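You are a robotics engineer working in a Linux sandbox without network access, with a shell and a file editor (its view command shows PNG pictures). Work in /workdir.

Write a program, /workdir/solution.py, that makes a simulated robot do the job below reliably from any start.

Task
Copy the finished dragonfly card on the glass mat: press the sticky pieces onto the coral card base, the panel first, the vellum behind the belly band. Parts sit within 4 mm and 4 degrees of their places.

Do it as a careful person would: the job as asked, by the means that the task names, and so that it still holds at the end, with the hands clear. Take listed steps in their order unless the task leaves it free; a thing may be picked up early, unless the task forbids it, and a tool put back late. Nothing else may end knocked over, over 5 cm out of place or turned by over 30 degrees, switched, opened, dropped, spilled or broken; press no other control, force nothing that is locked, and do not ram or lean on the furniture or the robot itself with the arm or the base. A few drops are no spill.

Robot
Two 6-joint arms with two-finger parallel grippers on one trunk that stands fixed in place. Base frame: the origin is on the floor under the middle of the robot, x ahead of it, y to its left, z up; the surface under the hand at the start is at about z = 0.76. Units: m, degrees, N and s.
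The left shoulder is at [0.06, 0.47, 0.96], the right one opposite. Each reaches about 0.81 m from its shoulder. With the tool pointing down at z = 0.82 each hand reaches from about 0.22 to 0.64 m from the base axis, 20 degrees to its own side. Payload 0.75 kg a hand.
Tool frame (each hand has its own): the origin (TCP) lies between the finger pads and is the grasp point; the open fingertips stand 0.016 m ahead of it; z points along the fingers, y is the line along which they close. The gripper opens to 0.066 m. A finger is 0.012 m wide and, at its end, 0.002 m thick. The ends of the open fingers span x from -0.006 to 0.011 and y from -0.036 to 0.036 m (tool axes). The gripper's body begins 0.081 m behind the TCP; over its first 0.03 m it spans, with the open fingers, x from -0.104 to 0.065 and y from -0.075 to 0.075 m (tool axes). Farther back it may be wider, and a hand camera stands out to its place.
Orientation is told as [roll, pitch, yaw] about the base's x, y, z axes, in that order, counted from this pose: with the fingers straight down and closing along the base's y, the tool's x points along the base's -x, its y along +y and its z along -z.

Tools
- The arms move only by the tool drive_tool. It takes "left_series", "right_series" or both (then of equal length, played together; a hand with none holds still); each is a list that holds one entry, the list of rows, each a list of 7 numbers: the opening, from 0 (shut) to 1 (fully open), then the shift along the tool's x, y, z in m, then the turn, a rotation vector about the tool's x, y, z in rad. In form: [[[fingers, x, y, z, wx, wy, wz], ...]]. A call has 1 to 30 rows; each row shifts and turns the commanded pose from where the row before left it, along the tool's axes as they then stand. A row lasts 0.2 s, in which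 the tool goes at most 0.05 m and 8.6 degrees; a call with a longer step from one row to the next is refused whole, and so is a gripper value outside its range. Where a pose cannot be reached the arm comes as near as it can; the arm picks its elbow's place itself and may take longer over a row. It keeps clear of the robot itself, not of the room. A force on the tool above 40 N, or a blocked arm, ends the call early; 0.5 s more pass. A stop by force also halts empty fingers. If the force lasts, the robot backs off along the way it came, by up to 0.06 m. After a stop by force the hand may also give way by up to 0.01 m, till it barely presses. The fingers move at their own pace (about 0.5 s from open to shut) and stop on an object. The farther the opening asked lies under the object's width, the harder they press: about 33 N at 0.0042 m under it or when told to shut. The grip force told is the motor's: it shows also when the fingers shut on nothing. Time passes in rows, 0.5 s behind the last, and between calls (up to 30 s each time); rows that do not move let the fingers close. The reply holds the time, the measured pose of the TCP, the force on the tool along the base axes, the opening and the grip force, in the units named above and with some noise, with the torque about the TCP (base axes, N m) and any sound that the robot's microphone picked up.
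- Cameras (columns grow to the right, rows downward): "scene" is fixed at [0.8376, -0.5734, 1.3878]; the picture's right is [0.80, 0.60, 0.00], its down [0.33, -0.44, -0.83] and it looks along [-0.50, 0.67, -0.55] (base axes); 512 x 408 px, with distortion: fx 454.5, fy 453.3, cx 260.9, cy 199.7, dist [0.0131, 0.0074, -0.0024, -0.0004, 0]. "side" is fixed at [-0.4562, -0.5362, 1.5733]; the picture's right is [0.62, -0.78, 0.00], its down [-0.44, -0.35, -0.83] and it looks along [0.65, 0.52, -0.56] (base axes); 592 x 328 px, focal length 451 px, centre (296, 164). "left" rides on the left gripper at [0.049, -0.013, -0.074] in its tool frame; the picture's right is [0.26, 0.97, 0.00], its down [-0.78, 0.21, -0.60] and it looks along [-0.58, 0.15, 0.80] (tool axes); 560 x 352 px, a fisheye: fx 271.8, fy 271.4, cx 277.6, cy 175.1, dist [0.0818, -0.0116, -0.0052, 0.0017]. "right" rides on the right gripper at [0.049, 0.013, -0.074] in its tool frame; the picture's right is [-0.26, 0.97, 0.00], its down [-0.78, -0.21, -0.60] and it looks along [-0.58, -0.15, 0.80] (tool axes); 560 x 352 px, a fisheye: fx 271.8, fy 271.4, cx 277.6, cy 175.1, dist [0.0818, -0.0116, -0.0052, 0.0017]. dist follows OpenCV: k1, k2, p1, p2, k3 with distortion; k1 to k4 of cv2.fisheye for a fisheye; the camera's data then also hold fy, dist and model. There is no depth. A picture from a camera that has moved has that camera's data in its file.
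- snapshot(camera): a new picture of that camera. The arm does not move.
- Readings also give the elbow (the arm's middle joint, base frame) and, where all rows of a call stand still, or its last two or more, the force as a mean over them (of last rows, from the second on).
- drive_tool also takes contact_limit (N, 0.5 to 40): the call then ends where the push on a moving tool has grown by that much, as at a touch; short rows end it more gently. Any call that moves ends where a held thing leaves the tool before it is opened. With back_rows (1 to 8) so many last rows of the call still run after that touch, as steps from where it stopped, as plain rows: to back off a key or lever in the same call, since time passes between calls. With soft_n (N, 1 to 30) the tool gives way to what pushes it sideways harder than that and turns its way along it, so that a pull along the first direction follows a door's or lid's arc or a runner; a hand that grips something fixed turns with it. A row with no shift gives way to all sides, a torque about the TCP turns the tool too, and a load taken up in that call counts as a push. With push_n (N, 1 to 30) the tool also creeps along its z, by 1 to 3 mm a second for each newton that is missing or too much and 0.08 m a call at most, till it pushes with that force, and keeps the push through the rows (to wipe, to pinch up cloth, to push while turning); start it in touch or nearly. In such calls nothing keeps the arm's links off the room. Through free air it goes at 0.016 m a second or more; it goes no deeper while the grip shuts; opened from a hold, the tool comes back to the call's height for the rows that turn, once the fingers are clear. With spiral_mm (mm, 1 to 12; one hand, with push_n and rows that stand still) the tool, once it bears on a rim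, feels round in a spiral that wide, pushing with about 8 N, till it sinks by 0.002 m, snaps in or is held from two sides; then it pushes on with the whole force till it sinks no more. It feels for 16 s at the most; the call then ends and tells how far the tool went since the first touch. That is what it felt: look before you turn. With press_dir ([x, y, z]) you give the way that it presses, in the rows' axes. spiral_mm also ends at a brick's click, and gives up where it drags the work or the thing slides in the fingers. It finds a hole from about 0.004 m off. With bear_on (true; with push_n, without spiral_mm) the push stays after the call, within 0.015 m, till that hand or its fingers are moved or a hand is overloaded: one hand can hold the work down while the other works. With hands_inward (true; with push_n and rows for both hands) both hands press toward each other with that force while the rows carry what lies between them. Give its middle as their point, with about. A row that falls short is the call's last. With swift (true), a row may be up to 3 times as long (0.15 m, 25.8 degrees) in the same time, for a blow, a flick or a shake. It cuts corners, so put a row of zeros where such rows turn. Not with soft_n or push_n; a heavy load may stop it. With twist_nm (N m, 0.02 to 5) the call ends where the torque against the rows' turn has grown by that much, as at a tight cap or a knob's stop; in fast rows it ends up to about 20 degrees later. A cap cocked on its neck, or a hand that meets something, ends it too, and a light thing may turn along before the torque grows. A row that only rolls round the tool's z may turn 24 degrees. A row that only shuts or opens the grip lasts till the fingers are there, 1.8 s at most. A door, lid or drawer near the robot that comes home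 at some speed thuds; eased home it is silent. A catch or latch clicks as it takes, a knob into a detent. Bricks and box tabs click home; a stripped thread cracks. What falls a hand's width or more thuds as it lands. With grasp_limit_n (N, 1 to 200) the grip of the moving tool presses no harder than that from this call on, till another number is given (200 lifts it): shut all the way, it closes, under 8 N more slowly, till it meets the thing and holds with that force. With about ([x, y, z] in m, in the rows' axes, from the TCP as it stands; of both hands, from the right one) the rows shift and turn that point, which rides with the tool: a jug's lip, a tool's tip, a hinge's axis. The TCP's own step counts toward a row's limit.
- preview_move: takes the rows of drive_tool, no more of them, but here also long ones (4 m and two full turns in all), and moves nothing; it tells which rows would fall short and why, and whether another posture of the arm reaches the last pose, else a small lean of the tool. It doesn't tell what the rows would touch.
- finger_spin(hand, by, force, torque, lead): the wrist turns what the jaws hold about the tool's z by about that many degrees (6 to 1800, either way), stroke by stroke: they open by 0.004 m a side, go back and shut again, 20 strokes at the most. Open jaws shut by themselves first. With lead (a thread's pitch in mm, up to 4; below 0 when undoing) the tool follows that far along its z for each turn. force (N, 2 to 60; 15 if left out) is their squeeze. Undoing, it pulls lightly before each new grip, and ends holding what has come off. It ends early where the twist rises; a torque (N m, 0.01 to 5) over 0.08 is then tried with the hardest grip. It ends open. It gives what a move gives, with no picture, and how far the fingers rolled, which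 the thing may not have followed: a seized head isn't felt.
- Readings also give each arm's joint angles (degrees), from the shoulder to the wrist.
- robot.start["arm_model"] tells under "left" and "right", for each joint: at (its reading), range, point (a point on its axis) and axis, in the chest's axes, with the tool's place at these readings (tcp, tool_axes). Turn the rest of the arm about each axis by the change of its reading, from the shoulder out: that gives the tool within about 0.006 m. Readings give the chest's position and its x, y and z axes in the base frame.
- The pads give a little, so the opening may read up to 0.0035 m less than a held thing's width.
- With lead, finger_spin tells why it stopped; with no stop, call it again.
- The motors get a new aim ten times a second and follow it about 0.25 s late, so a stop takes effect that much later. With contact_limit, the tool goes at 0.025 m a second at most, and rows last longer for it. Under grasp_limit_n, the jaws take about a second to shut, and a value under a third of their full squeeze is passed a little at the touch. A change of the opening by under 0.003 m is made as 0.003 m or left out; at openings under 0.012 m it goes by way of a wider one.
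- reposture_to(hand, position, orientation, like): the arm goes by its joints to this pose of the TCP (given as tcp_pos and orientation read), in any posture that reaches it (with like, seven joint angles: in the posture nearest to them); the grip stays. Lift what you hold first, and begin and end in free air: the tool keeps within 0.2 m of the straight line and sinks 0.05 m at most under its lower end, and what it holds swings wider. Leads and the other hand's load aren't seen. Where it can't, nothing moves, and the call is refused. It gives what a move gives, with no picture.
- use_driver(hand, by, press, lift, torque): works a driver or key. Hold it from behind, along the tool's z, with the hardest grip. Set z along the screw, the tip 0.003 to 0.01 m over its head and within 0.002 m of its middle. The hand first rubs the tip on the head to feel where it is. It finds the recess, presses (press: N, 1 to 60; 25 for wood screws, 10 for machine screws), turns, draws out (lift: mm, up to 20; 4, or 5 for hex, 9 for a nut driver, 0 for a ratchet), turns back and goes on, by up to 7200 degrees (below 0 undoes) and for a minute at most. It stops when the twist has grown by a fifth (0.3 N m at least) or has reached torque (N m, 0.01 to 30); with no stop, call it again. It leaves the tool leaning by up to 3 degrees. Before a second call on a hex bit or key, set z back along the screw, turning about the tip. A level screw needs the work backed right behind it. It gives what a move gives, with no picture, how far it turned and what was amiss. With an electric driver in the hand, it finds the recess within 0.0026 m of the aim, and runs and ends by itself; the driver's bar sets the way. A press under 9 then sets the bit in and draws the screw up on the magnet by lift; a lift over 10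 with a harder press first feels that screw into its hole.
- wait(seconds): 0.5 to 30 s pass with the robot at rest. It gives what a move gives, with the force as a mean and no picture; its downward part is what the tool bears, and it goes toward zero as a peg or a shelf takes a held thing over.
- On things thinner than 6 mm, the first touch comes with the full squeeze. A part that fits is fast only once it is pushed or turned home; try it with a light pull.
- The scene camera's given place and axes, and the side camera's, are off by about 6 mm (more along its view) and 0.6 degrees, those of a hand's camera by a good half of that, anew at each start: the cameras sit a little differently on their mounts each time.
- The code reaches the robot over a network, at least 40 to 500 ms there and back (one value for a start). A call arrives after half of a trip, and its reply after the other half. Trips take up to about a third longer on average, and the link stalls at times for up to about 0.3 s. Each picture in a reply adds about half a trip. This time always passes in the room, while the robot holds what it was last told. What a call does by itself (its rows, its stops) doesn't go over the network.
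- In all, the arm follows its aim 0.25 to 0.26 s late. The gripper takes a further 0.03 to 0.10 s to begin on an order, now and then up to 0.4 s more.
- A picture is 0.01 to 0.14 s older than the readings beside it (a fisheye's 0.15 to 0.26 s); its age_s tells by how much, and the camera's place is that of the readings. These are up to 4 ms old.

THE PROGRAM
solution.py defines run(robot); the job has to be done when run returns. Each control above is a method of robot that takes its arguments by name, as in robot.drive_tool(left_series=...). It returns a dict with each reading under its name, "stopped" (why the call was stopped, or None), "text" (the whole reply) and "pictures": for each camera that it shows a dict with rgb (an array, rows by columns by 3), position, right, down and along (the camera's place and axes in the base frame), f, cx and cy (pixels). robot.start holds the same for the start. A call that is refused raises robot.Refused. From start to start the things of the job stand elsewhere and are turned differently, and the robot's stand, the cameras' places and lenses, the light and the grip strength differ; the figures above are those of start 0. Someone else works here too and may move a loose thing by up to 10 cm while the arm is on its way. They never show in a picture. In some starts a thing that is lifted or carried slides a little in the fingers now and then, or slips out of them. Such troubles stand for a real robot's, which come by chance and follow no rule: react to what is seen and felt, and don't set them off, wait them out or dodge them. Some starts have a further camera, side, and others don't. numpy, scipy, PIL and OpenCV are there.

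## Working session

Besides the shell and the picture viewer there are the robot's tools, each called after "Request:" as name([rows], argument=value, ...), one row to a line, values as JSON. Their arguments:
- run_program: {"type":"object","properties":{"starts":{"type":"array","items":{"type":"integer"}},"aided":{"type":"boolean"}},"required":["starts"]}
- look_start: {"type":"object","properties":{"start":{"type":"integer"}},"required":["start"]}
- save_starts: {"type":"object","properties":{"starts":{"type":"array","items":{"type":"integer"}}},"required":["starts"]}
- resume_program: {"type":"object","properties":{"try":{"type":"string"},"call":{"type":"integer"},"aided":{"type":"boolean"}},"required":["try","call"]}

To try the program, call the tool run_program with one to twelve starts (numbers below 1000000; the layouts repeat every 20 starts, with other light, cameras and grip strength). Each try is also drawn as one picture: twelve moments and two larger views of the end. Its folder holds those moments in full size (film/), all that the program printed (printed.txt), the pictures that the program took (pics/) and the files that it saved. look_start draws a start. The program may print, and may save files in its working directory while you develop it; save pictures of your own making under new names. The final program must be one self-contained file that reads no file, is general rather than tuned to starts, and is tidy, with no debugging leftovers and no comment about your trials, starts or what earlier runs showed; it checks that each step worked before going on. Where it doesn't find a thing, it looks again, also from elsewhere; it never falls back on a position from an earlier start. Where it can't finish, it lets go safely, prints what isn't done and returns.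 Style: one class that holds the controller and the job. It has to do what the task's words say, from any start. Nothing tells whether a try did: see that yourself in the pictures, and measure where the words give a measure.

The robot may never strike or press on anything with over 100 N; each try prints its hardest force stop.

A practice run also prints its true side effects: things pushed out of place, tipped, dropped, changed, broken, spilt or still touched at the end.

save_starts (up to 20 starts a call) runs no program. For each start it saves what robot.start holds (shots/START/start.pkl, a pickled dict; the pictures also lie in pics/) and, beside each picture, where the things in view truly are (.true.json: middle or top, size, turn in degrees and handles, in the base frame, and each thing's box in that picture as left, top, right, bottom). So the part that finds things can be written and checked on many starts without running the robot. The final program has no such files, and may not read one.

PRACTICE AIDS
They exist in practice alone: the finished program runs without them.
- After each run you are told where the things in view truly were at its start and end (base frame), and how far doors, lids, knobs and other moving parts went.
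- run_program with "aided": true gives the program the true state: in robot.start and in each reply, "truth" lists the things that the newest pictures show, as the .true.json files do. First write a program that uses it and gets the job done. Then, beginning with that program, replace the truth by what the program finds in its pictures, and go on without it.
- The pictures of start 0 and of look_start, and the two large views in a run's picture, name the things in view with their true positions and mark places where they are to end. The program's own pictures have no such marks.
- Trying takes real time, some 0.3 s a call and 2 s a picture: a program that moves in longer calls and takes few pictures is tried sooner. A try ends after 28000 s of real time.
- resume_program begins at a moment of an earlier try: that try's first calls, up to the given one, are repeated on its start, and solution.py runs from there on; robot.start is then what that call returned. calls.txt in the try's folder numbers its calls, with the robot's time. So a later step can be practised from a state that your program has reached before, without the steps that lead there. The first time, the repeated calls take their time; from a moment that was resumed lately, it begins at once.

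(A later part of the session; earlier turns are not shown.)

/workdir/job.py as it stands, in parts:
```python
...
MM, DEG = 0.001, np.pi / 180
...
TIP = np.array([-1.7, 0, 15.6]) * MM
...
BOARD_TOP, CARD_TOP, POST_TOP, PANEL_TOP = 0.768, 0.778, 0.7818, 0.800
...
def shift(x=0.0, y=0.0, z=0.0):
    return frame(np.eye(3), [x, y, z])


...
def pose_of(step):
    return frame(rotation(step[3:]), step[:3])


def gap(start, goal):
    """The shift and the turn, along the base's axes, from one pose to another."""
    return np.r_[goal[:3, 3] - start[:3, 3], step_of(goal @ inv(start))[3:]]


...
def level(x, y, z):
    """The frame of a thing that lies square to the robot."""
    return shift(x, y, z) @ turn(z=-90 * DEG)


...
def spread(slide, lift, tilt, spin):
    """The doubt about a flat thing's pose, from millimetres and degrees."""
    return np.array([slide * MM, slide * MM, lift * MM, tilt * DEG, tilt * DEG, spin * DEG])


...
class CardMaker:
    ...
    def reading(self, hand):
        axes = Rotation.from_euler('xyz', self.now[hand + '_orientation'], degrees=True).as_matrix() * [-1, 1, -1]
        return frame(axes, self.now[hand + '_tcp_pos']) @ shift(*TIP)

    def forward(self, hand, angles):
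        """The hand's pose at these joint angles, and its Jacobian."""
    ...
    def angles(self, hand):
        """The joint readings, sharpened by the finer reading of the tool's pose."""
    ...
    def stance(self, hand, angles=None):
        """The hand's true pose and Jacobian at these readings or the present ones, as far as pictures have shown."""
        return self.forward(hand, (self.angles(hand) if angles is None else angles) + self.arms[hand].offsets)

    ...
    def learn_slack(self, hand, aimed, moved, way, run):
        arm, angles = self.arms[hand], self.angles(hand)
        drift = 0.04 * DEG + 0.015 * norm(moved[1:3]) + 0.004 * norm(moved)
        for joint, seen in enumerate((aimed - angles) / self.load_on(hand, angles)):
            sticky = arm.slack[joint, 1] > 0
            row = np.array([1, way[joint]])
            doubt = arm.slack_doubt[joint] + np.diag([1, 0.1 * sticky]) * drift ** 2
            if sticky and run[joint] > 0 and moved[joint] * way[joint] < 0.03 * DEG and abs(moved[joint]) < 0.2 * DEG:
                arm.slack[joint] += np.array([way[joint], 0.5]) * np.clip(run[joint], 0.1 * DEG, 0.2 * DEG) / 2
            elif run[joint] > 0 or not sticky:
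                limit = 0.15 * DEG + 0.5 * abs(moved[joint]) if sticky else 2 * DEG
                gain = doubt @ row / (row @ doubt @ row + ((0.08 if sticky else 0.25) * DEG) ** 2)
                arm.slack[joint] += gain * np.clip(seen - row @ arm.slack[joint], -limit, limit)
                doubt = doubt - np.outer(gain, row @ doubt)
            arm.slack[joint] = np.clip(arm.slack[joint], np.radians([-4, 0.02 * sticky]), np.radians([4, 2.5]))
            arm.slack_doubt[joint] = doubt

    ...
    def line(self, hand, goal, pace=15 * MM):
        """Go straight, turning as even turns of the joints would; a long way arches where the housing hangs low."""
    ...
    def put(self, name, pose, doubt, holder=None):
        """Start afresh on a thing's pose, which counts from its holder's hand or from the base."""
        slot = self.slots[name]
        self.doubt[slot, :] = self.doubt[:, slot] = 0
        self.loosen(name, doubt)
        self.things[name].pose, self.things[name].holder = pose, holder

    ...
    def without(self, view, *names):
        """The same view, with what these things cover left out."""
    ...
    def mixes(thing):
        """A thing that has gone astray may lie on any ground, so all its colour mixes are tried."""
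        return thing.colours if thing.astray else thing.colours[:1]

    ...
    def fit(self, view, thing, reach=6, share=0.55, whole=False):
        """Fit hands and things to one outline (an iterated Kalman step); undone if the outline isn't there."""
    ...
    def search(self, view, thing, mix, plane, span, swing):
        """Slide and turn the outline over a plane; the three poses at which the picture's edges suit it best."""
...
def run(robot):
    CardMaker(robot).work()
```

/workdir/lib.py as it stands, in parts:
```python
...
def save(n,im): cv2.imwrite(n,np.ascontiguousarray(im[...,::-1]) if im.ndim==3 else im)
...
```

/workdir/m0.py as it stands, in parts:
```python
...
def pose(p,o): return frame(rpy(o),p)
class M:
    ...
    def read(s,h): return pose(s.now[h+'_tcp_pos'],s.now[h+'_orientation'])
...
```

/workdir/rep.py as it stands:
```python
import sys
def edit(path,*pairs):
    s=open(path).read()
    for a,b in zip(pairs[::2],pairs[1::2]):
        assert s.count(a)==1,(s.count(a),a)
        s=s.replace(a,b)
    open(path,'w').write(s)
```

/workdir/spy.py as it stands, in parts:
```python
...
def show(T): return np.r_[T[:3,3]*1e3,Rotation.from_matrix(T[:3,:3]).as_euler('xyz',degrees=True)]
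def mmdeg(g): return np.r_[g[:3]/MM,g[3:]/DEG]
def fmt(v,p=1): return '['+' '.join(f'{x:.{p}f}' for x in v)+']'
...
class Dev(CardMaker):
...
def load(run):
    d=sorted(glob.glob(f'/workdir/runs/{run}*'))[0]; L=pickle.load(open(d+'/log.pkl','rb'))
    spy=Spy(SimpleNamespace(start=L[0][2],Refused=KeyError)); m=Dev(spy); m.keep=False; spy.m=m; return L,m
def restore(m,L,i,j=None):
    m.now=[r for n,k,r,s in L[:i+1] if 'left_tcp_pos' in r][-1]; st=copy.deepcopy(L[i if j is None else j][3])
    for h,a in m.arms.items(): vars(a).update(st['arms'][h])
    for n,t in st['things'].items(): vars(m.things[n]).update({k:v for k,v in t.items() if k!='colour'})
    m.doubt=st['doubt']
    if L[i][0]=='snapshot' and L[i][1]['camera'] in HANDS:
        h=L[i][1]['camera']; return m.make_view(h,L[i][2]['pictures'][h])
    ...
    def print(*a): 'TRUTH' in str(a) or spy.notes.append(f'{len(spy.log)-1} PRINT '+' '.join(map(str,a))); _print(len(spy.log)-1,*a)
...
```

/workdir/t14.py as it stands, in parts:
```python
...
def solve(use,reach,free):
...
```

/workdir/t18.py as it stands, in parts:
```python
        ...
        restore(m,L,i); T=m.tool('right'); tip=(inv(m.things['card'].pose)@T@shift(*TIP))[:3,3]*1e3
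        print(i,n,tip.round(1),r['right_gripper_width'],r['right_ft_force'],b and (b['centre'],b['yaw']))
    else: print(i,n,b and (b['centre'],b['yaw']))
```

```bash
cd /workdir && cat t75.py; python t75.py 058_start57 74 100 | cut -c1-200; sed -n '/^74 /,/^102 /p' runs/058_start57/notes.txt | cut -c1-160
```

```text
exec(open('job.py').read()); exec(open('spy.py').read())
L,m=load(sys.argv[1]); a,b=int(sys.argv[2]),int(sys.argv[3]); h='right'
for i,(n,kw,r,st) in enumerate(L):
    if i<a or i>b or 'right_tcp_pos' not in r or not st: continue
    restore(m,L,i); T,J=m.stance(h); q=m.angles(h)
    aim=m.inverse.__func__(SimpleNamespace(angles=lambda h:q,stance=lambda h,a:m.forward(h,a)),h,m.arms[h].aim)
    print(i,len(kw.get(h+'_series',[[]])[0]),fmt(T[:3,3]*1e3),'q',fmt(np.degrees(q),2),'aim-q',fmt(np.degrees(aim-q)[:3],2),'slack',fmt(np.degrees(m.arms[h].slack[:3].ravel()),2),'F',fmt(r[h+'_ft_force'],0))
75 1 [384.9 99.2 816.5] q [55.49 53.90 53.23 19.90 49.58 132.00] aim-q [0.01 -1.41 -1.13] slack [0.06 0.08 -1.32 1.23 -0.63 0.41] F [2 0 -1]
76 6 [386.4 97.3 789.7] q [55.12 56.75 52.79 21.09 48.33 128.81] aim-q [-0.03 -1.40 -1.25] slack [0.06 0.08 -1.32 1.23 -0.63 0.41] F [-6 -8 -1]
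77 8 [387.5 99.9 784.2] q [55.11 58.02 51.40 21.32 48.48 128.61] aim-q [0.02 -1.75 -0.60] slack [0.01 0.12 -1.25 1.23 -0.87 0.44] F [0 0 -2]
78 7 [387.7 98.4 785.4] q [55.08 57.26 52.78 21.42 47.49 128.52] aim-q [0.03 -1.27 -1.21] slack [0.01 0.12 -1.41 1.22 -0.71 0.42] F [3 3 -1]
79 5 [388.5 100.5 786.3] q [55.11 57.80 51.50 21.25 48.21 128.84] aim-q [-0.01 -1.82 0.01] slack [0.01 0.12 -1.26 1.08 -0.96 0.20] F [-7 -8 -1]
80 5 [387.3 100.7 787.0] q [55.13 57.71 51.57 21.53 48.35 128.52] aim-q [-0.01 -1.66 -0.38] slack [0.01 0.12 -1.40 1.01 -0.61 0.02] F [7 11 -0]
81 5 [388.4 99.9 786.7] q [55.01 57.71 51.62 21.53 48.33 128.79] aim-q [0.00 -1.61 -0.45] slack [0.01 0.12 -1.42 1.02 -0.53 0.07] F [-4 -4 -2]
82 6 [387.9 98.6 780.9] q [55.00 58.31 51.41 21.37 48.48 128.77] aim-q [0.01 -1.90 -0.29] slack [0.01 0.12 -1.42 1.02 -0.50 0.08] F [0 1 -2]
83 6 [388.9 97.7 780.0] q [55.23 58.29 51.39 19.91 48.37 128.72] aim-q [-0.22 1.88 0.33] slack [0.01 0.12 -1.53 0.98 -0.50 0.08] F [-4 -3 18]
84 0 [388.8 97.6 779.9] q [55.27 58.28 51.37 19.73 48.39 128.71] aim-q [-0.26 1.89 0.35] slack [0.01 0.12 -1.53 0.98 -0.50 0.08] F [-4 -2 18]
85 6 [388.4 98.7 781.7] q [54.98 58.30 51.28 21.32 48.58 128.61] aim-q [-0.10 -2.87 -0.45] slack [0.01 0.12 -1.53 0.98 -0.50 0.08] F [5 7 -5]
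86 7 [389.7 100.4 789.7] q [54.98 57.68 51.07 21.19 48.80 128.69] aim-q [0.01 -2.19 -0.30] slack [0.01 0.12 -1.53 0.98 -0.50 0.08] F [5 7 -1]
87 8 [445.8 100.0 794.2] q [50.74 66.44 33.36 20.70 55.99 127.19] aim-q [-0.19 -1.47 -1.14] slack [0.01 0.12 -1.70 1.05 -0.50 0.08] F [9 11 -2]
88 13 [449.6 99.2 781.8] q [50.36 67.01 34.99 21.92 53.19 126.01] aim-q [0.05 -1.96 -1.03] slack [-0.16 0.14 -1.29 1.09 -1.06 0.14] F [11 13 -3]
89 5 [450.0 100.0 783.7] q [50.33 67.02 34.71 22.13 53.29 125.90] aim-q [0.01 -1.73 -0.77] slack [-0.03 0.13 -1.50 1.07 -1.04 0.15] F [-2 -2 -2]
90 6 [450.0 100.9 787.6] q [50.36 66.79 34.46 22.09 53.58 125.96] aim-q [0.07 -1.77 -0.34] slack [-0.03 0.13 -1.45 1.09 -1.04 0.15] F [-10 -11 -0]
91 6 [446.4 102.1 786.6] q [50.66 66.50 35.22 22.17 53.23 125.90] aim-q [-0.19 -1.51 -1.33] slack [0.02 0.17 -1.46 1.10 -0.92 0.20] F [-3 -3 -2]
92 5 [449.2 101.8 788.8] q [50.42 66.78 34.30 22.20 53.72 125.90] aim-q [-0.02 -1.89 -0.18] slack [-0.06 0.13 -1.38 1.06 -1.10 0.16] F [11 13 -2]
93 6 [450.8 102.7 786.9] q [50.39 67.80 32.58 21.89 54.37 126.23] aim-q [-0.02 -2.35 0.62] slack [-0.04 0.12 -1.47 1.01 -1.10 0.16] F [6 8 -1]
94 6 [453.6 106.3 791.5] q [50.39 68.81 29.90 21.70 55.29 126.41] aim-q [-0.04 -2.76 1.59] slack [-0.04 0.12 -1.72 0.95 -1.10 0.16] F [-5 -6 -0]
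95 6 [456.3 108.3 794.7] q [50.37 68.80 29.58 21.68 54.69 126.23] aim-q [-0.03 -2.45 0.42] slack [-0.04 0.12 -2.06 0.91 -1.10 0.16] F [10 11 -1]
96 7 [459.1 111.8 803.5] q [50.37 68.89 28.10 21.67 54.92 126.29] aim-q [-0.04 -2.42 1.90] slack [-0.04 0.12 -1.96 0.96 -1.10 0.16] F [5 6 1]
97 1 [459.2 112.4 803.7] q [50.37 68.96 28.00 21.80 54.83 126.32] aim-q [-0.04 -2.48 2.00] slack [-0.04 0.12 -1.85 0.97 -1.10 0.16] F [-6 -6 1]
98 9 [465.6 119.4 840.5] q [50.39 66.58 26.91 21.59 54.83 126.70] aim-q [-0.07 -3.33 3.09] slack [-0.04 0.12 -1.85 0.97 -1.10 0.16] F [-10 -12 -1]
99 9 [390.8 101.0 820.0] q [54.93 54.80 50.98 20.49 50.81 129.96] aim-q [0.06 -1.88 -0.61] slack [-0.04 0.12 -1.69 0.90 -1.10 0.16] F [-7 -9 -3]
100 1 [391.1 101.0 821.0] q [54.94 54.77 50.80 20.30 51.01 130.11] aim-q [0.05 -1.85 -0.42] slack [0.05 0.13 -1.63 0.89 -0.66 0.20] F [1 -0 -1]
74   fit r card ok 1.00 [386.3 99.3 778.0 0.0 -0.0 -90.0] d [0.3 0.7 -0.0 0.0 -0.0 -0.2] T[0.385, 0.1, 0.777] -90.0 t0
74   fit r panel ok 1.00 [387.4 98.3 780.4 0.1 -0.1 -88.8] d [1.3 1.9 0.4 0.1 -0.1 0.9] T[0.386, 0.098, 0.779] -89.0 t0
74  in_place panel True [1.4 1.6 0.4 0.1 -0.1 1.2]
74 press panel t=140
75   grip r 0.0 -> 0.0 0.1
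82   alight 6 [0.5 0.3 -0.0 -0.3 0.2 0.0]
84   bear 8 [0.9 -1.0 -1.0 -0.8 -1.4 0.8] z 2.0 [-3.83, -2.58, 17.59]
96 PRINT Working on the panel: the right hand did not come over its goal.
96 RECOVER
97   grip r 8.0 -> 0.008 0.0
100   grip r 66.0 -> 0.066 0.0
101   fit r card ok 1.00 [385.9 99.7 777.9 -0.0 -0.0 -89.9] d [0.0 0.1 -0.0 -0.0 -0.0 0.0] T[0.385, 0.1, 0.777] -90.0 t0
101   fit r panel ok 1.00 [387.4 98.5 780.6 0.1 -0.2 -88.8] d [-0.1 -0.0 0.2 0.0 -0.2 0.0] T[0.386, 0.098, 0.779] -89.0 t0
101  in_place panel True [1.3 1.5 0.7 0.1 -0.2 1.1]
101 press panel t=192
102   grip r 0.0 -> 0.0005 0.1
```

```bash
cd /workdir && cat > t83.py <<'EOF'
exec(open('job.py').read()); exec(open('spy.py').read())
L,m=load(sys.argv[1]); a,b=int(sys.argv[2]),int(sys.argv[3]); h='right'
for i,(n,kw,r,st) in enumerate(L):
    if i<a or i>b or 'right_tcp_pos' not in r or not st: continue
    restore(m,L,i); T,J=m.stance(h); q=m.angles(h); aim=q.copy()
    for _ in range(30):
        P,Jq=m.forward(h,aim); aim=aim+np.clip(np.linalg.solve(Jq,gap(P,m.arms[h].aim)),-.05,.05)
    print(i,len(kw.get(h+'_series',[[]])[0]),fmt(T[:3,3]*1e3),'q',fmt(np.degrees(q),2),'aim',fmt(np.degrees(aim)[:3],2),'aim-q',fmt(np.degrees(aim-q),2),'model',fmt(mmdeg(gap(m.forward(h,q)[0],m.reading(h)))[:3]))
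print(np.degrees(m.arms[h].limits))
EOF
python t83.py 058_start57 86 99 | cut -c1-220;  python t83.py 058_start57 396 407 | cut -c1-220 | head -12
```

```text
86 7 [389.7 100.4 789.7] q [54.98 57.68 51.07 21.19 48.80 128.69] aim [54.99 55.48 50.78] aim-q [0.01 -2.19 -0.30 0.21 -0.25 0.03] model [0.0 0.0 0.0]
87 8 [445.8 100.0 794.2] q [50.74 66.44 33.36 20.70 55.99 127.19] aim [50.55 64.97 32.22] aim-q [-0.19 -1.47 -1.14 0.33 0.09 0.14] model [0.0 0.0 0.0]
88 13 [449.6 99.2 781.8] q [50.36 67.01 34.99 21.92 53.19 126.01] aim [50.42 65.05 33.96] aim-q [0.05 -1.96 -1.03 -0.04 0.22 -0.03] model [0.1 0.0 -0.0]
89 5 [450.0 100.0 783.7] q [50.33 67.02 34.71 22.13 53.29 125.90] aim [50.33 65.28 33.95] aim-q [0.01 -1.73 -0.77 -0.08 0.03 0.17] model [-0.1 -0.0 -0.0]
90 6 [450.0 100.9 787.6] q [50.36 66.79 34.46 22.09 53.58 125.96] aim [50.44 65.03 34.12] aim-q [0.07 -1.77 -0.34 0.09 -0.19 0.03] model [0.1 0.1 -0.0]
91 6 [446.4 102.1 786.6] q [50.66 66.50 35.22 22.17 53.23 125.90] aim [50.47 64.98 33.89] aim-q [-0.19 -1.51 -1.33 -0.01 0.37 0.13] model [0.0 -0.0 0.0]
92 5 [449.2 101.8 788.8] q [50.42 66.78 34.30 22.20 53.72 125.90] aim [50.40 64.89 34.12] aim-q [-0.02 -1.89 -0.18 0.02 -0.38 0.10] model [-0.0 0.0 0.0]
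93 6 [450.8 102.7 786.9] q [50.39 67.80 32.58 21.89 54.37 126.23] aim [50.38 65.44 33.20] aim-q [-0.02 -2.35 0.62 0.35 -0.66 -0.25] model [0.0 0.1 -0.0]
94 6 [453.6 106.3 791.5] q [50.39 68.81 29.90 21.70 55.29 126.41] aim [50.35 66.05 31.49] aim-q [-0.04 -2.76 1.59 0.31 -1.08 -0.17] model [0.0 0.0 -0.0]
95 6 [456.3 108.3 794.7] q [50.37 68.80 29.58 21.68 54.69 126.23] aim [50.34 66.89 28.80] aim-q [-0.03 -1.91 -0.79 0.19 0.17 0.14] model [0.1 0.1 0.0]
96 7 [459.1 111.8 803.5] q [50.37 68.89 28.10 21.67 54.92 126.29] aim [50.33 67.16 28.49] aim-q [-0.04 -1.74 0.38 0.19 -0.52 -0.06] model [0.0 0.0 0.0]
97 1 [459.2 112.4 803.7] q [50.37 68.96 28.00 21.80 54.83 126.32] aim [50.33 67.16 28.49] aim-q [-0.04 -1.80 0.48 0.06 -0.42 -0.09] model [-0.0 -0.1 0.0]
98 9 [465.6 119.4 840.5] q [50.39 66.58 26.91 21.59 54.83 126.70] aim [50.32 64.65 26.91] aim-q [-0.06 -1.93 -0.00 0.39 -0.34 -0.39] model [-0.0 -0.1 0.0]
99 9 [390.8 101.0 820.0] q [54.93 54.80 50.98 20.49 50.81 129.96] aim [54.99 52.92 50.38] aim-q [0.06 -1.88 -0.61 0.08 0.12 0.33] model [0.0 0.0 -0.0]
[[-175.  175.]
 [-104.   70.]
 [   2.  178.]
 [-175.  175.]
 [-105.  126.]
 [-175.  175.]]
396 7 [435.8 66.9 788.3] q [49.31 57.87 51.01 23.69 50.61 122.97] aim [49.32 56.18 49.82] aim-q [0.02 -1.69 -1.19 -0.47 0.84 0.76] model [-0.0 -0.1 0.0]
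397 5 [435.0 66.3 783.8] q [49.29 58.43 50.68 23.72 50.88 123.01] aim [49.29 56.42 49.94] aim-q [-0.01 -2.01 -0.73 -0.23 0.43 0.41] model [0.1 0.1 -0.0]
398 5 [436.3 68.1 784.9] q [49.30 59.00 49.32 23.51 51.63 123.30] aim [49.27 56.63 49.61] aim-q [-0.02 -2.37 0.29 0.00 -0.13 0.15] model [-0.0 -0.0 0.0]
399 5 [438.6 71.1 790.8] q [49.31 59.25 47.76 23.23 52.46 123.72] aim [49.27 57.05 48.26] aim-q [-0.04 -2.20 0.50 0.13 -0.38 -0.05] model [-0.0 0.0 0.0]
400 6 [440.2 72.5 791.2] q [49.30 59.67 46.88 23.09 52.68 123.88] aim [49.29 57.52 46.70] aim-q [-0.01 -2.15 -0.18 0.05 0.02 0.10] model [-0.0 -0.0 0.0]
401 6 [441.2 73.4 791.0] q [49.29 59.79 46.79 23.18 52.31 123.90] aim [49.28 57.97 45.81] aim-q [-0.01 -1.82 -0.98 -0.14 0.57 0.21] model [0.0 0.0 0.0]
402 6 [442.0 74.9 791.2] q [49.28 60.08 46.28 23.38 52.32 123.55] aim [49.27 58.17 45.73] aim-q [-0.01 -1.91 -0.54 -0.28 0.25 0.58] model [0.1 0.0 0.0]
403 6 [442.3 75.3 788.8] q [49.30 60.40 46.11 23.40 52.13 123.39] aim [49.26 58.53 45.21] aim-q [-0.04 -1.88 -0.89 -0.14 0.45 0.46] model [0.0 0.0 0.0]
404 5 [442.9 76.2 787.5] q [49.30 60.77 45.66 23.44 52.10 123.30] aim [49.28 58.77 45.04] aim-q [-0.03 -2.01 -0.62 -0.15 0.33 0.41] model [0.1 0.0 0.0]
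405 5 [443.5 77.1 787.1] q [49.31 61.14 45.01 23.38 52.34 123.18] aim [49.28 59.03 44.60] aim-q [-0.03 -2.11 -0.41 -0.07 0.07 0.46] model [-0.1 -0.1 0.1]
406 5 [445.2 79.2 791.7] q [49.31 61.18 44.20 23.34 52.60 123.11] aim [49.29 59.32 43.95] aim-q [-0.02 -1.86 -0.25 -0.07 0.00 0.44] model [-0.0 -0.0 0.0]
407 1 [445.9 79.5 792.1] q [49.29 61.15 44.20 23.33 52.42 123.21] aim [49.29 59.32 43.95] aim-q [-0.00 -1.84 -0.25 -0.07 0.18 0.34] model [-0.0 -0.0 0.0]
```

```bash
cd /workdir && cat > t84.py <<'EOF'
exec(open('job.py').read()); exec(open('spy.py').read())
import os
out=[]
for d in sorted(glob.glob('runs/058_*')):
    L,m=load(os.path.basename(d)); h='right'; prev=None
    for i,(n,kw,r,st) in enumerate(L):
        if 'right_tcp_pos' not in r or not st: continue
        m.now=r; q=m.angles(h)
        rows=kw.get(h+'_series',[[]])[0]
        if prev is not None and 3<len(rows)<10 and not r.get('stopped'):
            q0,P=prev; P=P@shift(*-TIP); aims=[]; a=q0.copy()
            for row in rows:
                P=P@pose_of(np.array(row[1:]))
                for _ in range(3):
                    F,J=m.forward(h,a); a=a+np.clip(np.linalg.solve(J,gap(F,P@shift(*TIP))),-.08,.08)
                aims.append(a.copy())
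            aims=np.degrees(aims)
            if np.ptp(aims[:,2])<.03 and np.ptp(aims[:,1])>.1 and abs(r['right_ft_force'][2])<6:
                out.append([int(d.split('start')[1]),i,aims[0,2]-np.degrees(q0[2]),np.degrees(q-q0)[2],np.degrees(q-q0)[1],np.degrees(q0[2]),*np.degrees(st['arms'][h]['slack'][2])])
        prev=q,st['arms'][h]['aim']
o=np.array(out); np.save('v/elbow.npy',o)
for s in np.unique(o[:,0]):
    k=o[o[:,0]==s]; print(int(s),len(k),'sag',fmt(np.percentile(k[:,6],[5,50,95]),2),'fric',fmt(np.percentile(k[:,7],[5,50,95]),2),'drift',fmt(np.percentile(k[:,3],[2,10,50,90,98]),2))
import matplotlib; matplotlib.use('Agg'); import matplotlib.pyplot as plt
f,ax=plt.subplots(3,4,figsize=(14,9))
for a,s in zip(ax.ravel(),np.unique(o[:,0])):
    k=o[o[:,0]==s]; a.scatter(k[:,2],k[:,3],c=np.sign(k[:,4]),cmap='coolwarm',s=12); a.set_title(int(s)); a.set_xlim(-1.4,.2); a.set_ylim(-1.8,1); a.grid()
plt.tight_layout(); plt.savefig('v/a.png',dpi=70)
EOF
python t84.py
```

```text
3 112 sag [-0.73 -0.25 0.18] fric [0.06 0.20 0.36] drift [-0.39 -0.17 -0.01 0.21 0.39]
49 74 sag [-0.74 0.39 2.02] fric [0.02 0.26 0.43] drift [-0.67 -0.43 0.00 0.44 1.24]
50 122 sag [-1.05 -0.33 0.02] fric [0.22 0.29 0.44] drift [-0.18 -0.09 -0.02 0.05 0.18]
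54 118 sag [-0.44 -0.25 0.08] fric [0.21 0.33 0.39] drift [-0.12 -0.07 -0.02 0.03 0.07]
55 111 sag [-0.51 0.11 0.54] fric [0.02 0.36 0.72] drift [-0.35 -0.19 0.00 0.33 0.60]
56 117 sag [-1.14 -0.40 -0.17] fric [0.15 0.32 0.38] drift [-0.16 -0.06 -0.00 0.16 0.46]
57 117 sag [-1.10 -0.49 0.01] fric [0.02 0.27 0.50] drift [-1.53 -0.53 -0.03 0.13 0.35]
58 103 sag [-0.64 -0.50 -0.28] fric [0.20 0.27 0.41] drift [-0.15 -0.08 -0.01 0.04 0.12]
59 109 sag [-0.50 0.08 1.01] fric [0.08 0.21 0.43] drift [-0.21 -0.13 -0.01 0.14 0.48]
61 120 sag [-0.99 -0.29 -0.00] fric [0.07 0.31 0.39] drift [-0.35 -0.15 -0.00 0.18 0.39]
62 127 sag [-0.35 0.12 0.43] fric [0.14 0.34 0.55] drift [-0.22 -0.10 -0.02 0.04 0.17]
63 112 sag [-0.35 0.20 0.82] fric [0.09 0.22 0.50] drift [-0.44 -0.17 -0.02 0.11 0.24]Traceback (most recent call last):
  File "/workdir/t84.py", line 24, in <module>
    import matplotlib; matplotlib.use('Agg'); import matplotlib.pyplot as plt
    ^^^^^^^^^^^^^^^^^
ModuleNotFoundError: No module named 'matplotlib'
```

```bash
cd /workdir && cat > t85.py <<'EOF'
import numpy as np,cv2
o=np.load('v/elbow.npy'); W,H=330,260
im=np.full((H*3,W*4,3),255,np.uint8)
for j,s in enumerate(np.unique(o[:,0])):
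    x0,y0=(j%4)*W,(j//4)*H
    P=lambda x,y:(int(x0+(x+1.6)/3.6*W),int(y0+H/2-y/1.6*H/2))
    for g in (-1,0,1): cv2.line(im,P(g,-1.5),P(g,1.5),(200,200,200) if g else (120,120,120)); cv2.line(im,P(-1.5,g),P(1.9,g),(200,200,200) if g else (120,120,120))
    cv2.putText(im,str(int(s)),(x0+5,y0+20),0,.6,(0,0,0))
    for r in o[o[:,0]==s]:
        t=np.clip((r[5]-30)/70,0,1); cv2.circle(im,P(r[2],r[3]),3,(int(255*t),0,int(255*(1-t))),-1 if r[4]>0 else 1)
cv2.imwrite('v/a.png',im)
EOF
python t85.py
```

```text
(no output)
```

View /workdir/v/a.png

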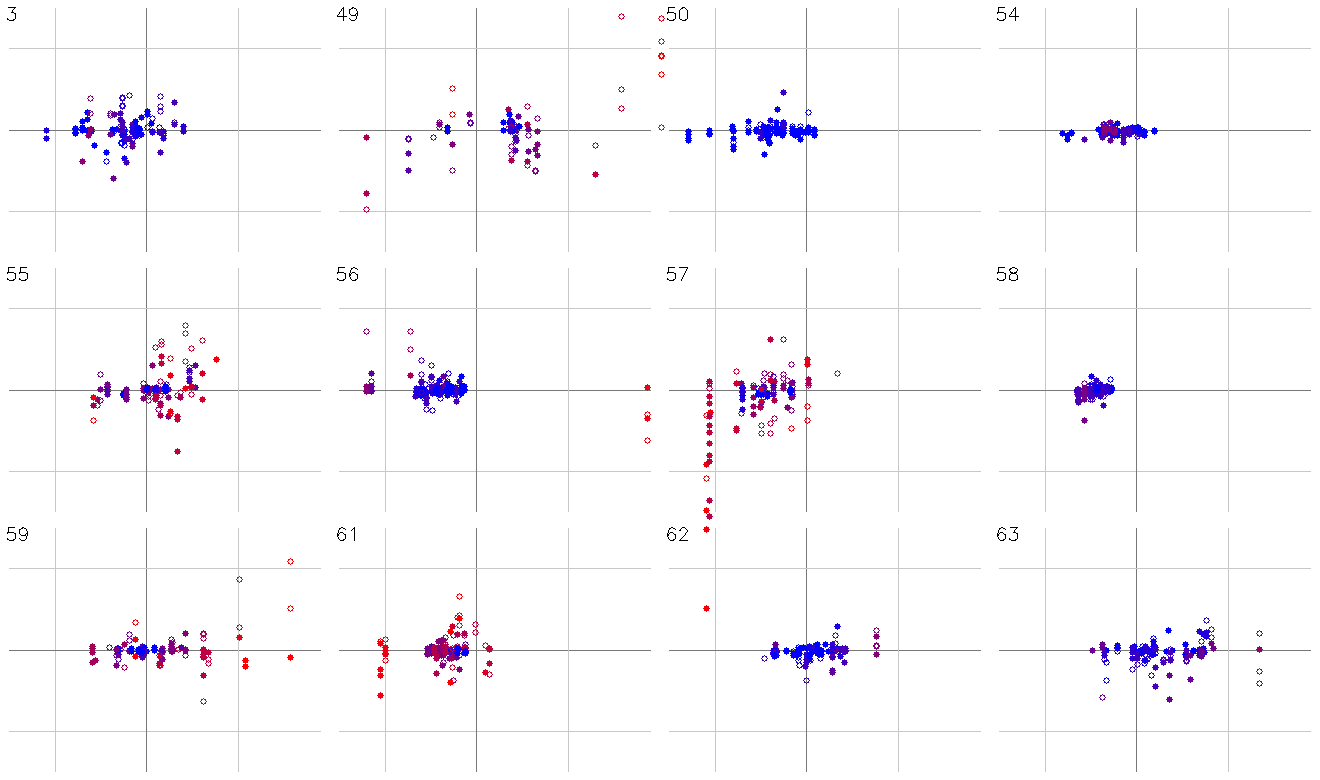

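```bash
cd /workdir && python - <<'EOF'
from rep import edit
edit('job.py',"""            row = np.array([1, way[joint]])
""","""            crept = run[joint] == 0 and abs(moved[joint]) > 0.2 * DEG
            row = np.array([1, np.sign(moved[joint]) if crept else way[joint]])
""","            elif run[joint] > 0 or not sticky:","            elif run[joint] > 0 or crept or not sticky:")
EOF
sed -n '/^322 /,/^433 /p' runs/058_start58/notes.txt | grep -v 'FAIL 0\.[0-4]' | cut -c1-170 | sed 's/ d \[[^]]*\]//' | head -70; cat t79.py
```

```text
322   grip r 8.0 -> 0.0081 0.1
323 find_topper label t=660
324   grip r 66.0 -> 0.0659 0.1
326   fit r label ok 0.89 [429.9 -116.6 793.0 -18.5 3.2 -88.8] T[0.43, -0.115, 0.761] -90.0 t0
328   fit r label ok 0.85 [434.6 -106.8 788.9 -32.1 3.5 -89.2] T[0.43, -0.115, 0.761] -90.0 t0
328  in_place label False [77.2 -1.3 6.5 -32.1 3.5 0.8]
328 pick label t=668
329   grip r 29.0 -> 0.0289 0.1
331 PRINT Working on the label: the label was not where it had been.
331 RECOVER
332   grip r 36.9 -> 0.037 0.0
333 find_topper label t=677
334   grip r 66.0 -> 0.0659 0.1
336   fit r label ok 0.92 [432.1 -115.3 794.3 -18.0 2.8 -89.1] T[0.43, -0.115, 0.761] -90.0 t0
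338   fit r label ok 0.90 [433.8 -113.8 780.7 24.5 3.6 -89.2] T[0.43, -0.115, 0.761] -90.0 t0
338  in_place label False [84.2 -2.2 -1.7 24.5 3.5 -1.0]
338 pick label t=685
339   grip r 23.0 -> 0.0232 0.0
341 PRINT Working on the label: the label was not where it had been.
341 RECOVER
342   grip r 31.2 -> 0.0311 0.1
343 find_topper label t=694
344   grip r 66.0 -> 0.0659 0.1
346   fit r label ok 0.92 [431.5 -116.5 793.3 -18.7 3.3 -88.8] T[0.43, -0.115, 0.761] -90.0 t0
348   fit r label ok 0.81 [436.4 -106.7 789.6 -31.6 3.7 -89.0] T[0.43, -0.115, 0.761] -90.0 t0
348  in_place label False [77.2 0.5 7.2 -31.6 3.6 1.0]
348 pick label t=702
349   grip r 29.0 -> 0.0289 0.1
351   fit r label FAIL -1.00 [436.4 -106.7 789.6 -31.6 3.7 -89.0] T[0.43, -0.115, 0.761] -90.0 t0
351 PRINT Working on the label: the label was not where it had been.
351 RECOVER
352   grip r 36.9 -> 0.037 0.0
353 find_topper label t=710
354   grip r 66.0 -> 0.0659 0.1
356   fit r label ok 0.90 [433.9 -114.7 796.5 -19.1 1.1 -88.8] T[0.43, -0.115, 0.761] -90.0 t0
358   fit r label ok 0.65 [438.9 -106.1 791.7 -32.4 1.5 -88.9] T[0.43, -0.115, 0.761] -90.0 t0
358  in_place label False [76.6 3.0 9.3 -32.4 1.5 0.5]
358 pick label t=719
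359   grip r 29.0 -> 0.0289 0.1
361   fit r label FAIL -1.00 [438.9 -106.1 791.7 -32.4 1.5 -88.9] T[0.43, -0.115, 0.761] -90.0 t0
361 PRINT Working on the label: the label was not where it had been.
361 RECOVER
362   grip r 36.9 -> 0.037 0.0
363 find_topper label t=728
364   grip r 66.0 -> 0.0659 0.1
366   fit r label ok 1.00 [439.2 -108.7 774.3 -4.7 -6.4 -89.8] T[0.43, -0.115, 0.761] -90.0 t0
368   fit r label ok 0.98 [436.7 -109.3 765.4 1.4 1.3 -88.9] T[0.43, -0.115, 0.761] -90.0 t0
368  in_place label False [79.7 0.7 -17.0 1.3 1.3 0.1]
368 pick label t=736
369   grip r 23.0 -> 0.0227 0.0
371   fit r label ok 1.00 [434.9 -109.5 765.5 1.2 -0.1 -88.4] T[0.43, -0.115, 0.761] -90.0 t0
379   alight 8 [-0.0 1.3 1.1 0.7 -0.2 0.2]
381   grip r 0.0 -> 0.0175 2.4
381 PRINT Working on the label: the fingers missed the label.
381 RECOVER
382   grip r 25.5 -> 0.0254 0.0
383 find_topper label t=768
384   grip r 66.0 -> 0.0656 0.0
387   fit r label ok 1.00 [437.0 -112.0 774.6 -4.7 -6.4 -89.7] T[0.432, -0.115, 0.761] -90.0 t0
389   fit r label FAIL 0.62 [437.5 -113.6 780.1 -30.1 -0.4 -88.5] T[0.432, -0.115, 0.761] -90.0 t0
389   fit r label ok 1.00 [437.4 -108.9 769.6 -5.1 -5.4 -88.3] T[0.432, -0.115, 0.761] -90.0 t0
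389  in_place label False [79.0 1.0 -12.9 -5.1 -5.5 0.4]
389 pick label t=778
390   grip r 23.0 -> 0.0227 0.1
392   fit r label ok 0.98 [437.3 -109.2 768.5 -3.4 -1.6 -88.4] T[0.432, -0.115, 0.761] -90.0 t0
401   alight 9 [0.6 0.7 2.0 -0.0 -0.1 -0.2]
403   grip r 0.0 -> 0.0132 2.6
404   grip r 0.0 -> 0.0127 7.9
405 lay label t=810
407   fit r card ok 0.74 [385.4 3.6 777.9 0.0 -0.0 -88.8] T[0.385, -0.002, 0.777] -90.0 t0
exec(open('job.py').read()); exec(open('spy.py').read())
MIX=eval(sys.argv[1]); cache={}
for a in sys.argv[2:]:
    run,i=a.split(':'); i=int(i)
    if run not in cache: cache[run]=load(run)
    L,m=cache[run]; v=restore(m,L,i); t=[x for x in L[i][2]['truth'] if x['name']==TN['label']][0]; c=np.array(t['centre'])
    th=m.things['label']; th.colours=np.float32(MIX); th.astray=True
    T=m.stance('right')[0]; spot=T[0,3],T[1,3]+.03; print(a,c,t['yaw'])
    for mix in th.colours:
        for h in (CARD_TOP+PANEL_THICKNESS,BOARD_TOP):
            ps=m.search(v,th,mix,level(*spot,h+th.thickness),(.12,.14),np.pi/2); print('  ',mix,h,[fmt(np.r_[(p[:2,3]-c[:2])*1e3,show(p)[5]],0) for p in ps])
    for h in (.7825,.7705,.7625):
        v=restore(m,L,i); th.astray=True; C=m.camera(v)[:3,3]; p=C+(c-C)*(h-C[2])/(c[2]+.001-C[2])
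        m.put('label',shift(*p)@turn(z=t['yaw']*DEG),spread(3,6,6,4)); ok=m.fit(v,th,9,.65,True)
        inside = th.points * np.array([[(0.8, 0.6, 0)], [(0.8, 0.3, 0)], [(0.8, 0, 0)]])
        px=m.project(v,carry(inv(m.camera(v))@m.lastpose,inside)); sh=m.sample(v.even[...,1],px)
        print('   fit',h,ok,'%.2f'%m.last,fmt(show(m.lastpose)),'pattern %.1f'%np.ptp(np.percentile(sh,[10,90])))
```

```bash
cd /workdir && cat t78.py; cat t76.py; cat t82.py
```

```text
exec(open('job.py').read()); exec(open('spy.py').read())
import collections,multiprocessing as mp
cases=collections.defaultdict(list)
for o in pickle.load(open('astray_label.pkl','rb')): cases[o[0]].append(o)
MIX=eval(sys.argv[1])
def do(run):
    L,m=load(run); th=m.things['label']; th.colours=np.float32(MIX); out=[]; cnt=collections.Counter()
    for _,i,c,yaw,tilt,z in cases[run]:
        key=(tuple(np.round(c,2)),z>=.97)
        v=restore(m,L,i); th.astray=True
        u=m.project(v,carry(inv(m.camera(v)),np.array([c])))
        if not(20<u[0,0]<540 and 20<u[0,1]<330 and m.sample(v.clear,u[None])[0,0]>.99) or cnt[key]>=2: continue
        T=m.stance('right')[0]
        if z>=.97:
            if abs(T[2,3]-LOOKOUT)>.02: continue
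            spot=T[0,3],T[1,3]+.03
            if abs(spot[0]-c[0])>.12 or abs(spot[1]-c[1])>.14: continue
            planes=[level(*spot,h+th.thickness) for h in (CARD_TOP+PANEL_THICKNESS,BOARD_TOP)]
            ok=m.spot(v,'label',np.array(c[:2])+[.006,.03],(.05,.025),35*DEG)
        else:
            if norm(T[:2,3]-c[:2])>.04: continue
            m.put('label',shift(*c)@shift(.002,.001,.004)@turn(z=yaw*DEG),spread(3,5,15,3)); ok=m.see(v,'label')
        cnt[key]+=1
        P=show(m.where('label')); e=P[:3]-np.array(c)*1e3
        good=ok and norm(e[:2])<12 and abs((P[5]-yaw+90)%180-90)<6
        out.append(f"{i}{'H' if z>=.97 else 'L'}:{'' if good else 'BAD' if ok else 'miss'}{m.last:.2f}"+(f"/z{e[2]-1.2:.0f}" if good else ''))
    return run[2:]+' '+' '.join(out)
with mp.Pool(6) as p: print('\n'.join(p.map(do,list(cases))))
# collect pictures in which a topper lies astray
import pickle,glob,os,numpy as np
TN={'label':'sentiment label','butterfly':'die-cut butterfly','small dragonfly':'small dragonfly','large dragonfly':'large dragonfly','band':'pearled belly band'}
out=[]
for d in sorted(glob.glob('runs/05[4567]*')):
    if not os.path.exists(d+'/log.pkl'): continue
    L=pickle.load(open(d+'/log.pkl','rb'))
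    for i,(n,kw,r,st) in enumerate(L):
        if n!='snapshot' or kw['camera']!='right': continue
        T={t['name']:t for t in r.get('truth') or []}
        t=T.get(TN['label'])
        if t and t['centre'][2]<.778 and not st['things']['label']['holder']:
            z=r['pictures']['right']['position'][2]
            out.append((d[5:],i,t['centre'],t['yaw'],t['tilt'],round(z,3)))
pickle.dump(out,open('astray_label.pkl','wb'))
import collections
c=collections.defaultdict(list)
for o in out: c[o[0],tuple(np.round(o[2],2)),o[2][2],o[4]].append((o[1],o[5]))
for k,v in c.items(): print(k[0],k[2],k[3],len(v),'low',[i for i,z in v if z<.97][:4],'high',[i for i,z in v if z>=.97][:4])
exec(open('job.py').read()); exec(open('spy.py').read())
import collections,multiprocessing as mp,os
def do(run):
    L,m=load(run); out=[]; cnt=collections.Counter()
    for i in snaps(L):
        if L[i][1]['camera']!='right': continue
        for name in ('band','large dragonfly','small dragonfly','butterfly'):
            st=L[i][3]['things'][name]; t=[x for x in L[i][2].get('truth') or [] if x['name']==TN[name]]
            if not t or st['holder'] or st['taken_at'] is None: continue
            t=t[0]; c=np.array(t['centre']); yaw=t['yaw']
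            if t['tilt']<3 and c[2]>.779: continue
            th=m.things[name]; v=restore(m,L,i); th.astray=True; z=v.lens['position'][2]; key=(name,tuple(np.round(c,2)),z>=.97)
            u=m.project(v,carry(inv(m.camera(v)),np.array([c])))
            if not(20<u[0,0]<540 and 20<u[0,1]<330 and m.sample(v.clear,u[None])[0,0]>.99) or cnt[key]>=1: continue
            T=m.stance('right')[0]
            if z>=.97:
                if abs(T[2,3]-LOOKOUT)>.02 or abs(T[0,3]-c[0])>.12 or abs(T[1,3]+.03-c[1])>.14: continue
                ok=m.spot(v,name,np.array(c[:2])+[.006,.03],(.05,.025),35*DEG)
            else:
                if norm(T[:2,3]-c[:2])>.04: continue
                m.put(name,shift(*c)@shift(.002,.001,.004)@turn(z=yaw*DEG),spread(3,5,15,3)); ok=m.see(v,name)
            cnt[key]+=1
            P=show(m.where(name)); e=P[:3]-c*1e3
            good=ok and norm(e[:2])<14 and abs((P[5]-yaw+90)%180-90)<12
            out.append((name[:5],'H' if z>=.97 else 'L','ok' if good else 'BAD' if ok else 'miss',run[2:],i,t['tilt'],round(c[2],3)))
    return out
runs=[d[5:] for d in sorted(glob.glob('runs/05[4567]*')) if os.path.exists(d+'/log.pkl') and ('left the tool' in open(d+'/notes.txt').read() or 'FELL' in open(d+'/notes.txt').read())]
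with mp.Pool(2) as p: R=sum(p.map(do,runs),[])
print(sorted(collections.Counter(r[:3] for r in R).items())); print([r for r in R if r[2]!='ok'])
```

```bash
cd /workdir && cat > t86.py <<'EOF'
exec(open('job.py').read()); exec(open('spy.py').read())
run=sys.argv[1]; L,m=load(run); th=m.things['label']
for i in map(int,sys.argv[2:]):
    v=restore(m,L,i); v=m.without(v); th.astray=True; last=th.pose[:2,3].copy(); print(i,'last',fmt(last*1e3))
    planes=[level(*last,h+th.thickness) for h in (POST_TOP,BOARD_TOP-2*MM)]
    finds=[m.search(v,th,mix,pl,(.05,.025),35*DEG) for mix,pl in product(m.mixes(th),planes)]
    for r,rank in enumerate(zip(*finds)):
        for j,p in enumerate(rank):
            restore(m,L,i); th.astray=True; m.put('label',p,spread(3,6,6,4)); m.fit(v,th,6,2,True)
            if m.last>.5: print('  ',r,j,fmt(show(p),0),'->','%.2f'%m.last,fmt(show(m.lastpose),0))
EOF
python t86.py 058_start58 326 336 346 356 366; python - <<'EOF'
import cv2,numpy as np
ims=[cv2.imread(f'/workdir/runs/058_start58/{n}') for n in ('o326_label.jpg','o328_label.jpg','o366_label.jpg','o368_label.jpg')]
cv2.imwrite('/workdir/v/a.png',np.vstack([np.hstack(ims[:2]),np.hstack(ims[2:])]))
EOF
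```

```text
326 last [433.4 -110.8]
   0 0 [430 -115 784 0 0 -90] -> 0.89 [430 -117 793 -19 3 -89]
   0 1 [432 -111 768 0 0 -90] -> 0.97 [432 -110 765 -2 -1 -89]
   0 2 [430 -111 784 0 0 -90] -> 0.97 [432 -110 772 -7 -7 -90]
   0 3 [432 -111 768 0 0 -90] -> 0.97 [432 -110 765 -2 -1 -89]
   1 0 [430 -94 784 0 0 -90] -> 0.67 [430 -96 790 -16 7 -88]
   1 2 [430 -104 784 0 0 -87] -> 0.65 [431 -104 779 -11 1 -89]
   1 3 [432 -100 768 0 0 -87] -> 0.73 [432 -96 763 -1 -17 -91]
   2 1 [432 -89 768 0 0 -90] -> 0.61 [432 -86 764 -3 -12 -89]
   2 2 [431 -121 784 0 0 -87] -> 0.89 [430 -118 792 -18 4 -89]
336 last [434.6 -106.8]
   0 0 [433 -114 784 0 0 -90] -> 0.92 [432 -115 794 -18 3 -89]
   0 1 [435 -110 768 0 0 -90] -> 1.00 [435 -109 766 -1 -0 -89]
   0 2 [433 -111 784 0 0 -90] -> 1.00 [434 -110 772 -5 -6 -90]
   0 3 [435 -109 768 0 0 -90] -> 1.00 [435 -109 766 -1 -0 -89]
   1 0 [431 -94 784 0 0 -87] -> 0.71 [432 -94 790 -15 7 -88]
   1 1 [435 -117 768 0 0 -90] -> 0.77 [435 -116 764 1 -3 -90]
   1 2 [433 -103 784 0 0 -90] -> 0.65 [432 -103 781 -11 2 -89]
   1 3 [435 -116 768 0 0 -90] -> 0.77 [435 -116 764 1 -3 -90]
   2 2 [433 -119 784 0 0 -90] -> 0.92 [432 -116 794 -18 3 -89]
   2 3 [435 -101 768 0 0 -90] -> 0.65 [435 -99 765 0 -4 -90]
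346 last [433.8 -113.8]
   0 0 [432 -115 784 0 0 -90] -> 0.92 [432 -117 793 -19 3 -89]
   0 1 [434 -110 768 0 0 -90] -> 1.00 [434 -110 765 -3 -1 -89]
   0 2 [432 -115 784 0 0 -90] -> 0.92 [432 -117 793 -19 3 -89]
   0 3 [434 -111 768 0 0 -90] -> 1.00 [434 -110 765 -3 -1 -89]
   1 0 [431 -94 784 0 0 -87] -> 0.67 [431 -96 791 -16 7 -88]
   1 3 [433 -101 768 0 0 -87] -> 0.62 [434 -100 767 -4 3 -88]
   2 1 [433 -87 768 0 0 -87] -> 0.62 [433 -85 763 -2 -11 -89]
   2 2 [432 -122 784 0 0 -87] -> 0.81 [433 -118 772 -6 -11 -90]
   2 3 [434 -118 768 0 0 -87] -> 0.81 [434 -117 763 -0 -4 -90]
356 last [436.4 -106.7]
   0 0 [435 -113 784 0 0 -90] -> 0.90 [434 -115 796 -19 1 -89]
   0 1 [436 -109 768 0 0 -90] -> 0.99 [436 -109 768 -4 -2 -89]
   0 2 [435 -110 784 0 0 -87] -> 0.99 [436 -109 774 -8 -7 -90]
   0 3 [436 -109 768 0 0 -90] -> 0.99 [436 -109 768 -4 -2 -89]
   1 0 [434 -92 784 0 0 -87] -> 0.71 [434 -94 792 -17 7 -88]
   1 1 [436 -116 768 0 0 -90] -> 0.81 [437 -115 765 -1 -4 -89]
   1 2 [434 -102 784 0 0 -87] -> 1.00 [435 -108 775 -8 -7 -90]
   1 3 [436 -98 768 0 0 -87] -> 0.81 [437 -95 762 -2 -15 -91]
   2 1 [436 -87 768 0 0 -87] -> 0.66 [436 -84 762 -3 -10 -89]
   2 2 [435 -119 784 0 0 -90] -> 0.81 [436 -116 774 -6 -12 -90]
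   2 3 [436 -116 768 0 0 -87] -> 0.81 [437 -115 765 -1 -4 -89]
366 last [438.9 -106.1]
   0 0 [438 -112 784 0 0 -90] -> 1.00 [439 -109 774 -5 -6 -90]
   0 1 [440 -108 768 0 0 -90] -> 0.98 [440 -108 768 -1 -0 -89]
   0 2 [438 -109 784 0 0 -87] -> 0.99 [440 -108 773 -4 -5 -90]
   0 3 [440 -108 768 0 0 -90] -> 0.98 [440 -108 768 -1 -0 -89]
   1 1 [440 -115 768 0 0 -90] -> 0.85 [440 -114 767 0 -2 -89]
   1 2 [438 -101 784 0 0 -87] -> 0.65 [439 -101 781 -9 3 -88]
   1 3 [441 -114 768 0 0 -90] -> 0.81 [440 -116 769 -2 -0 -89]
   2 0 [437 -92 784 0 0 -87] -> 0.64 [437 -93 792 -14 7 -88]
   2 2 [438 -118 784 0 0 -90] -> 0.85 [440 -115 774 -4 -9 -90]
```

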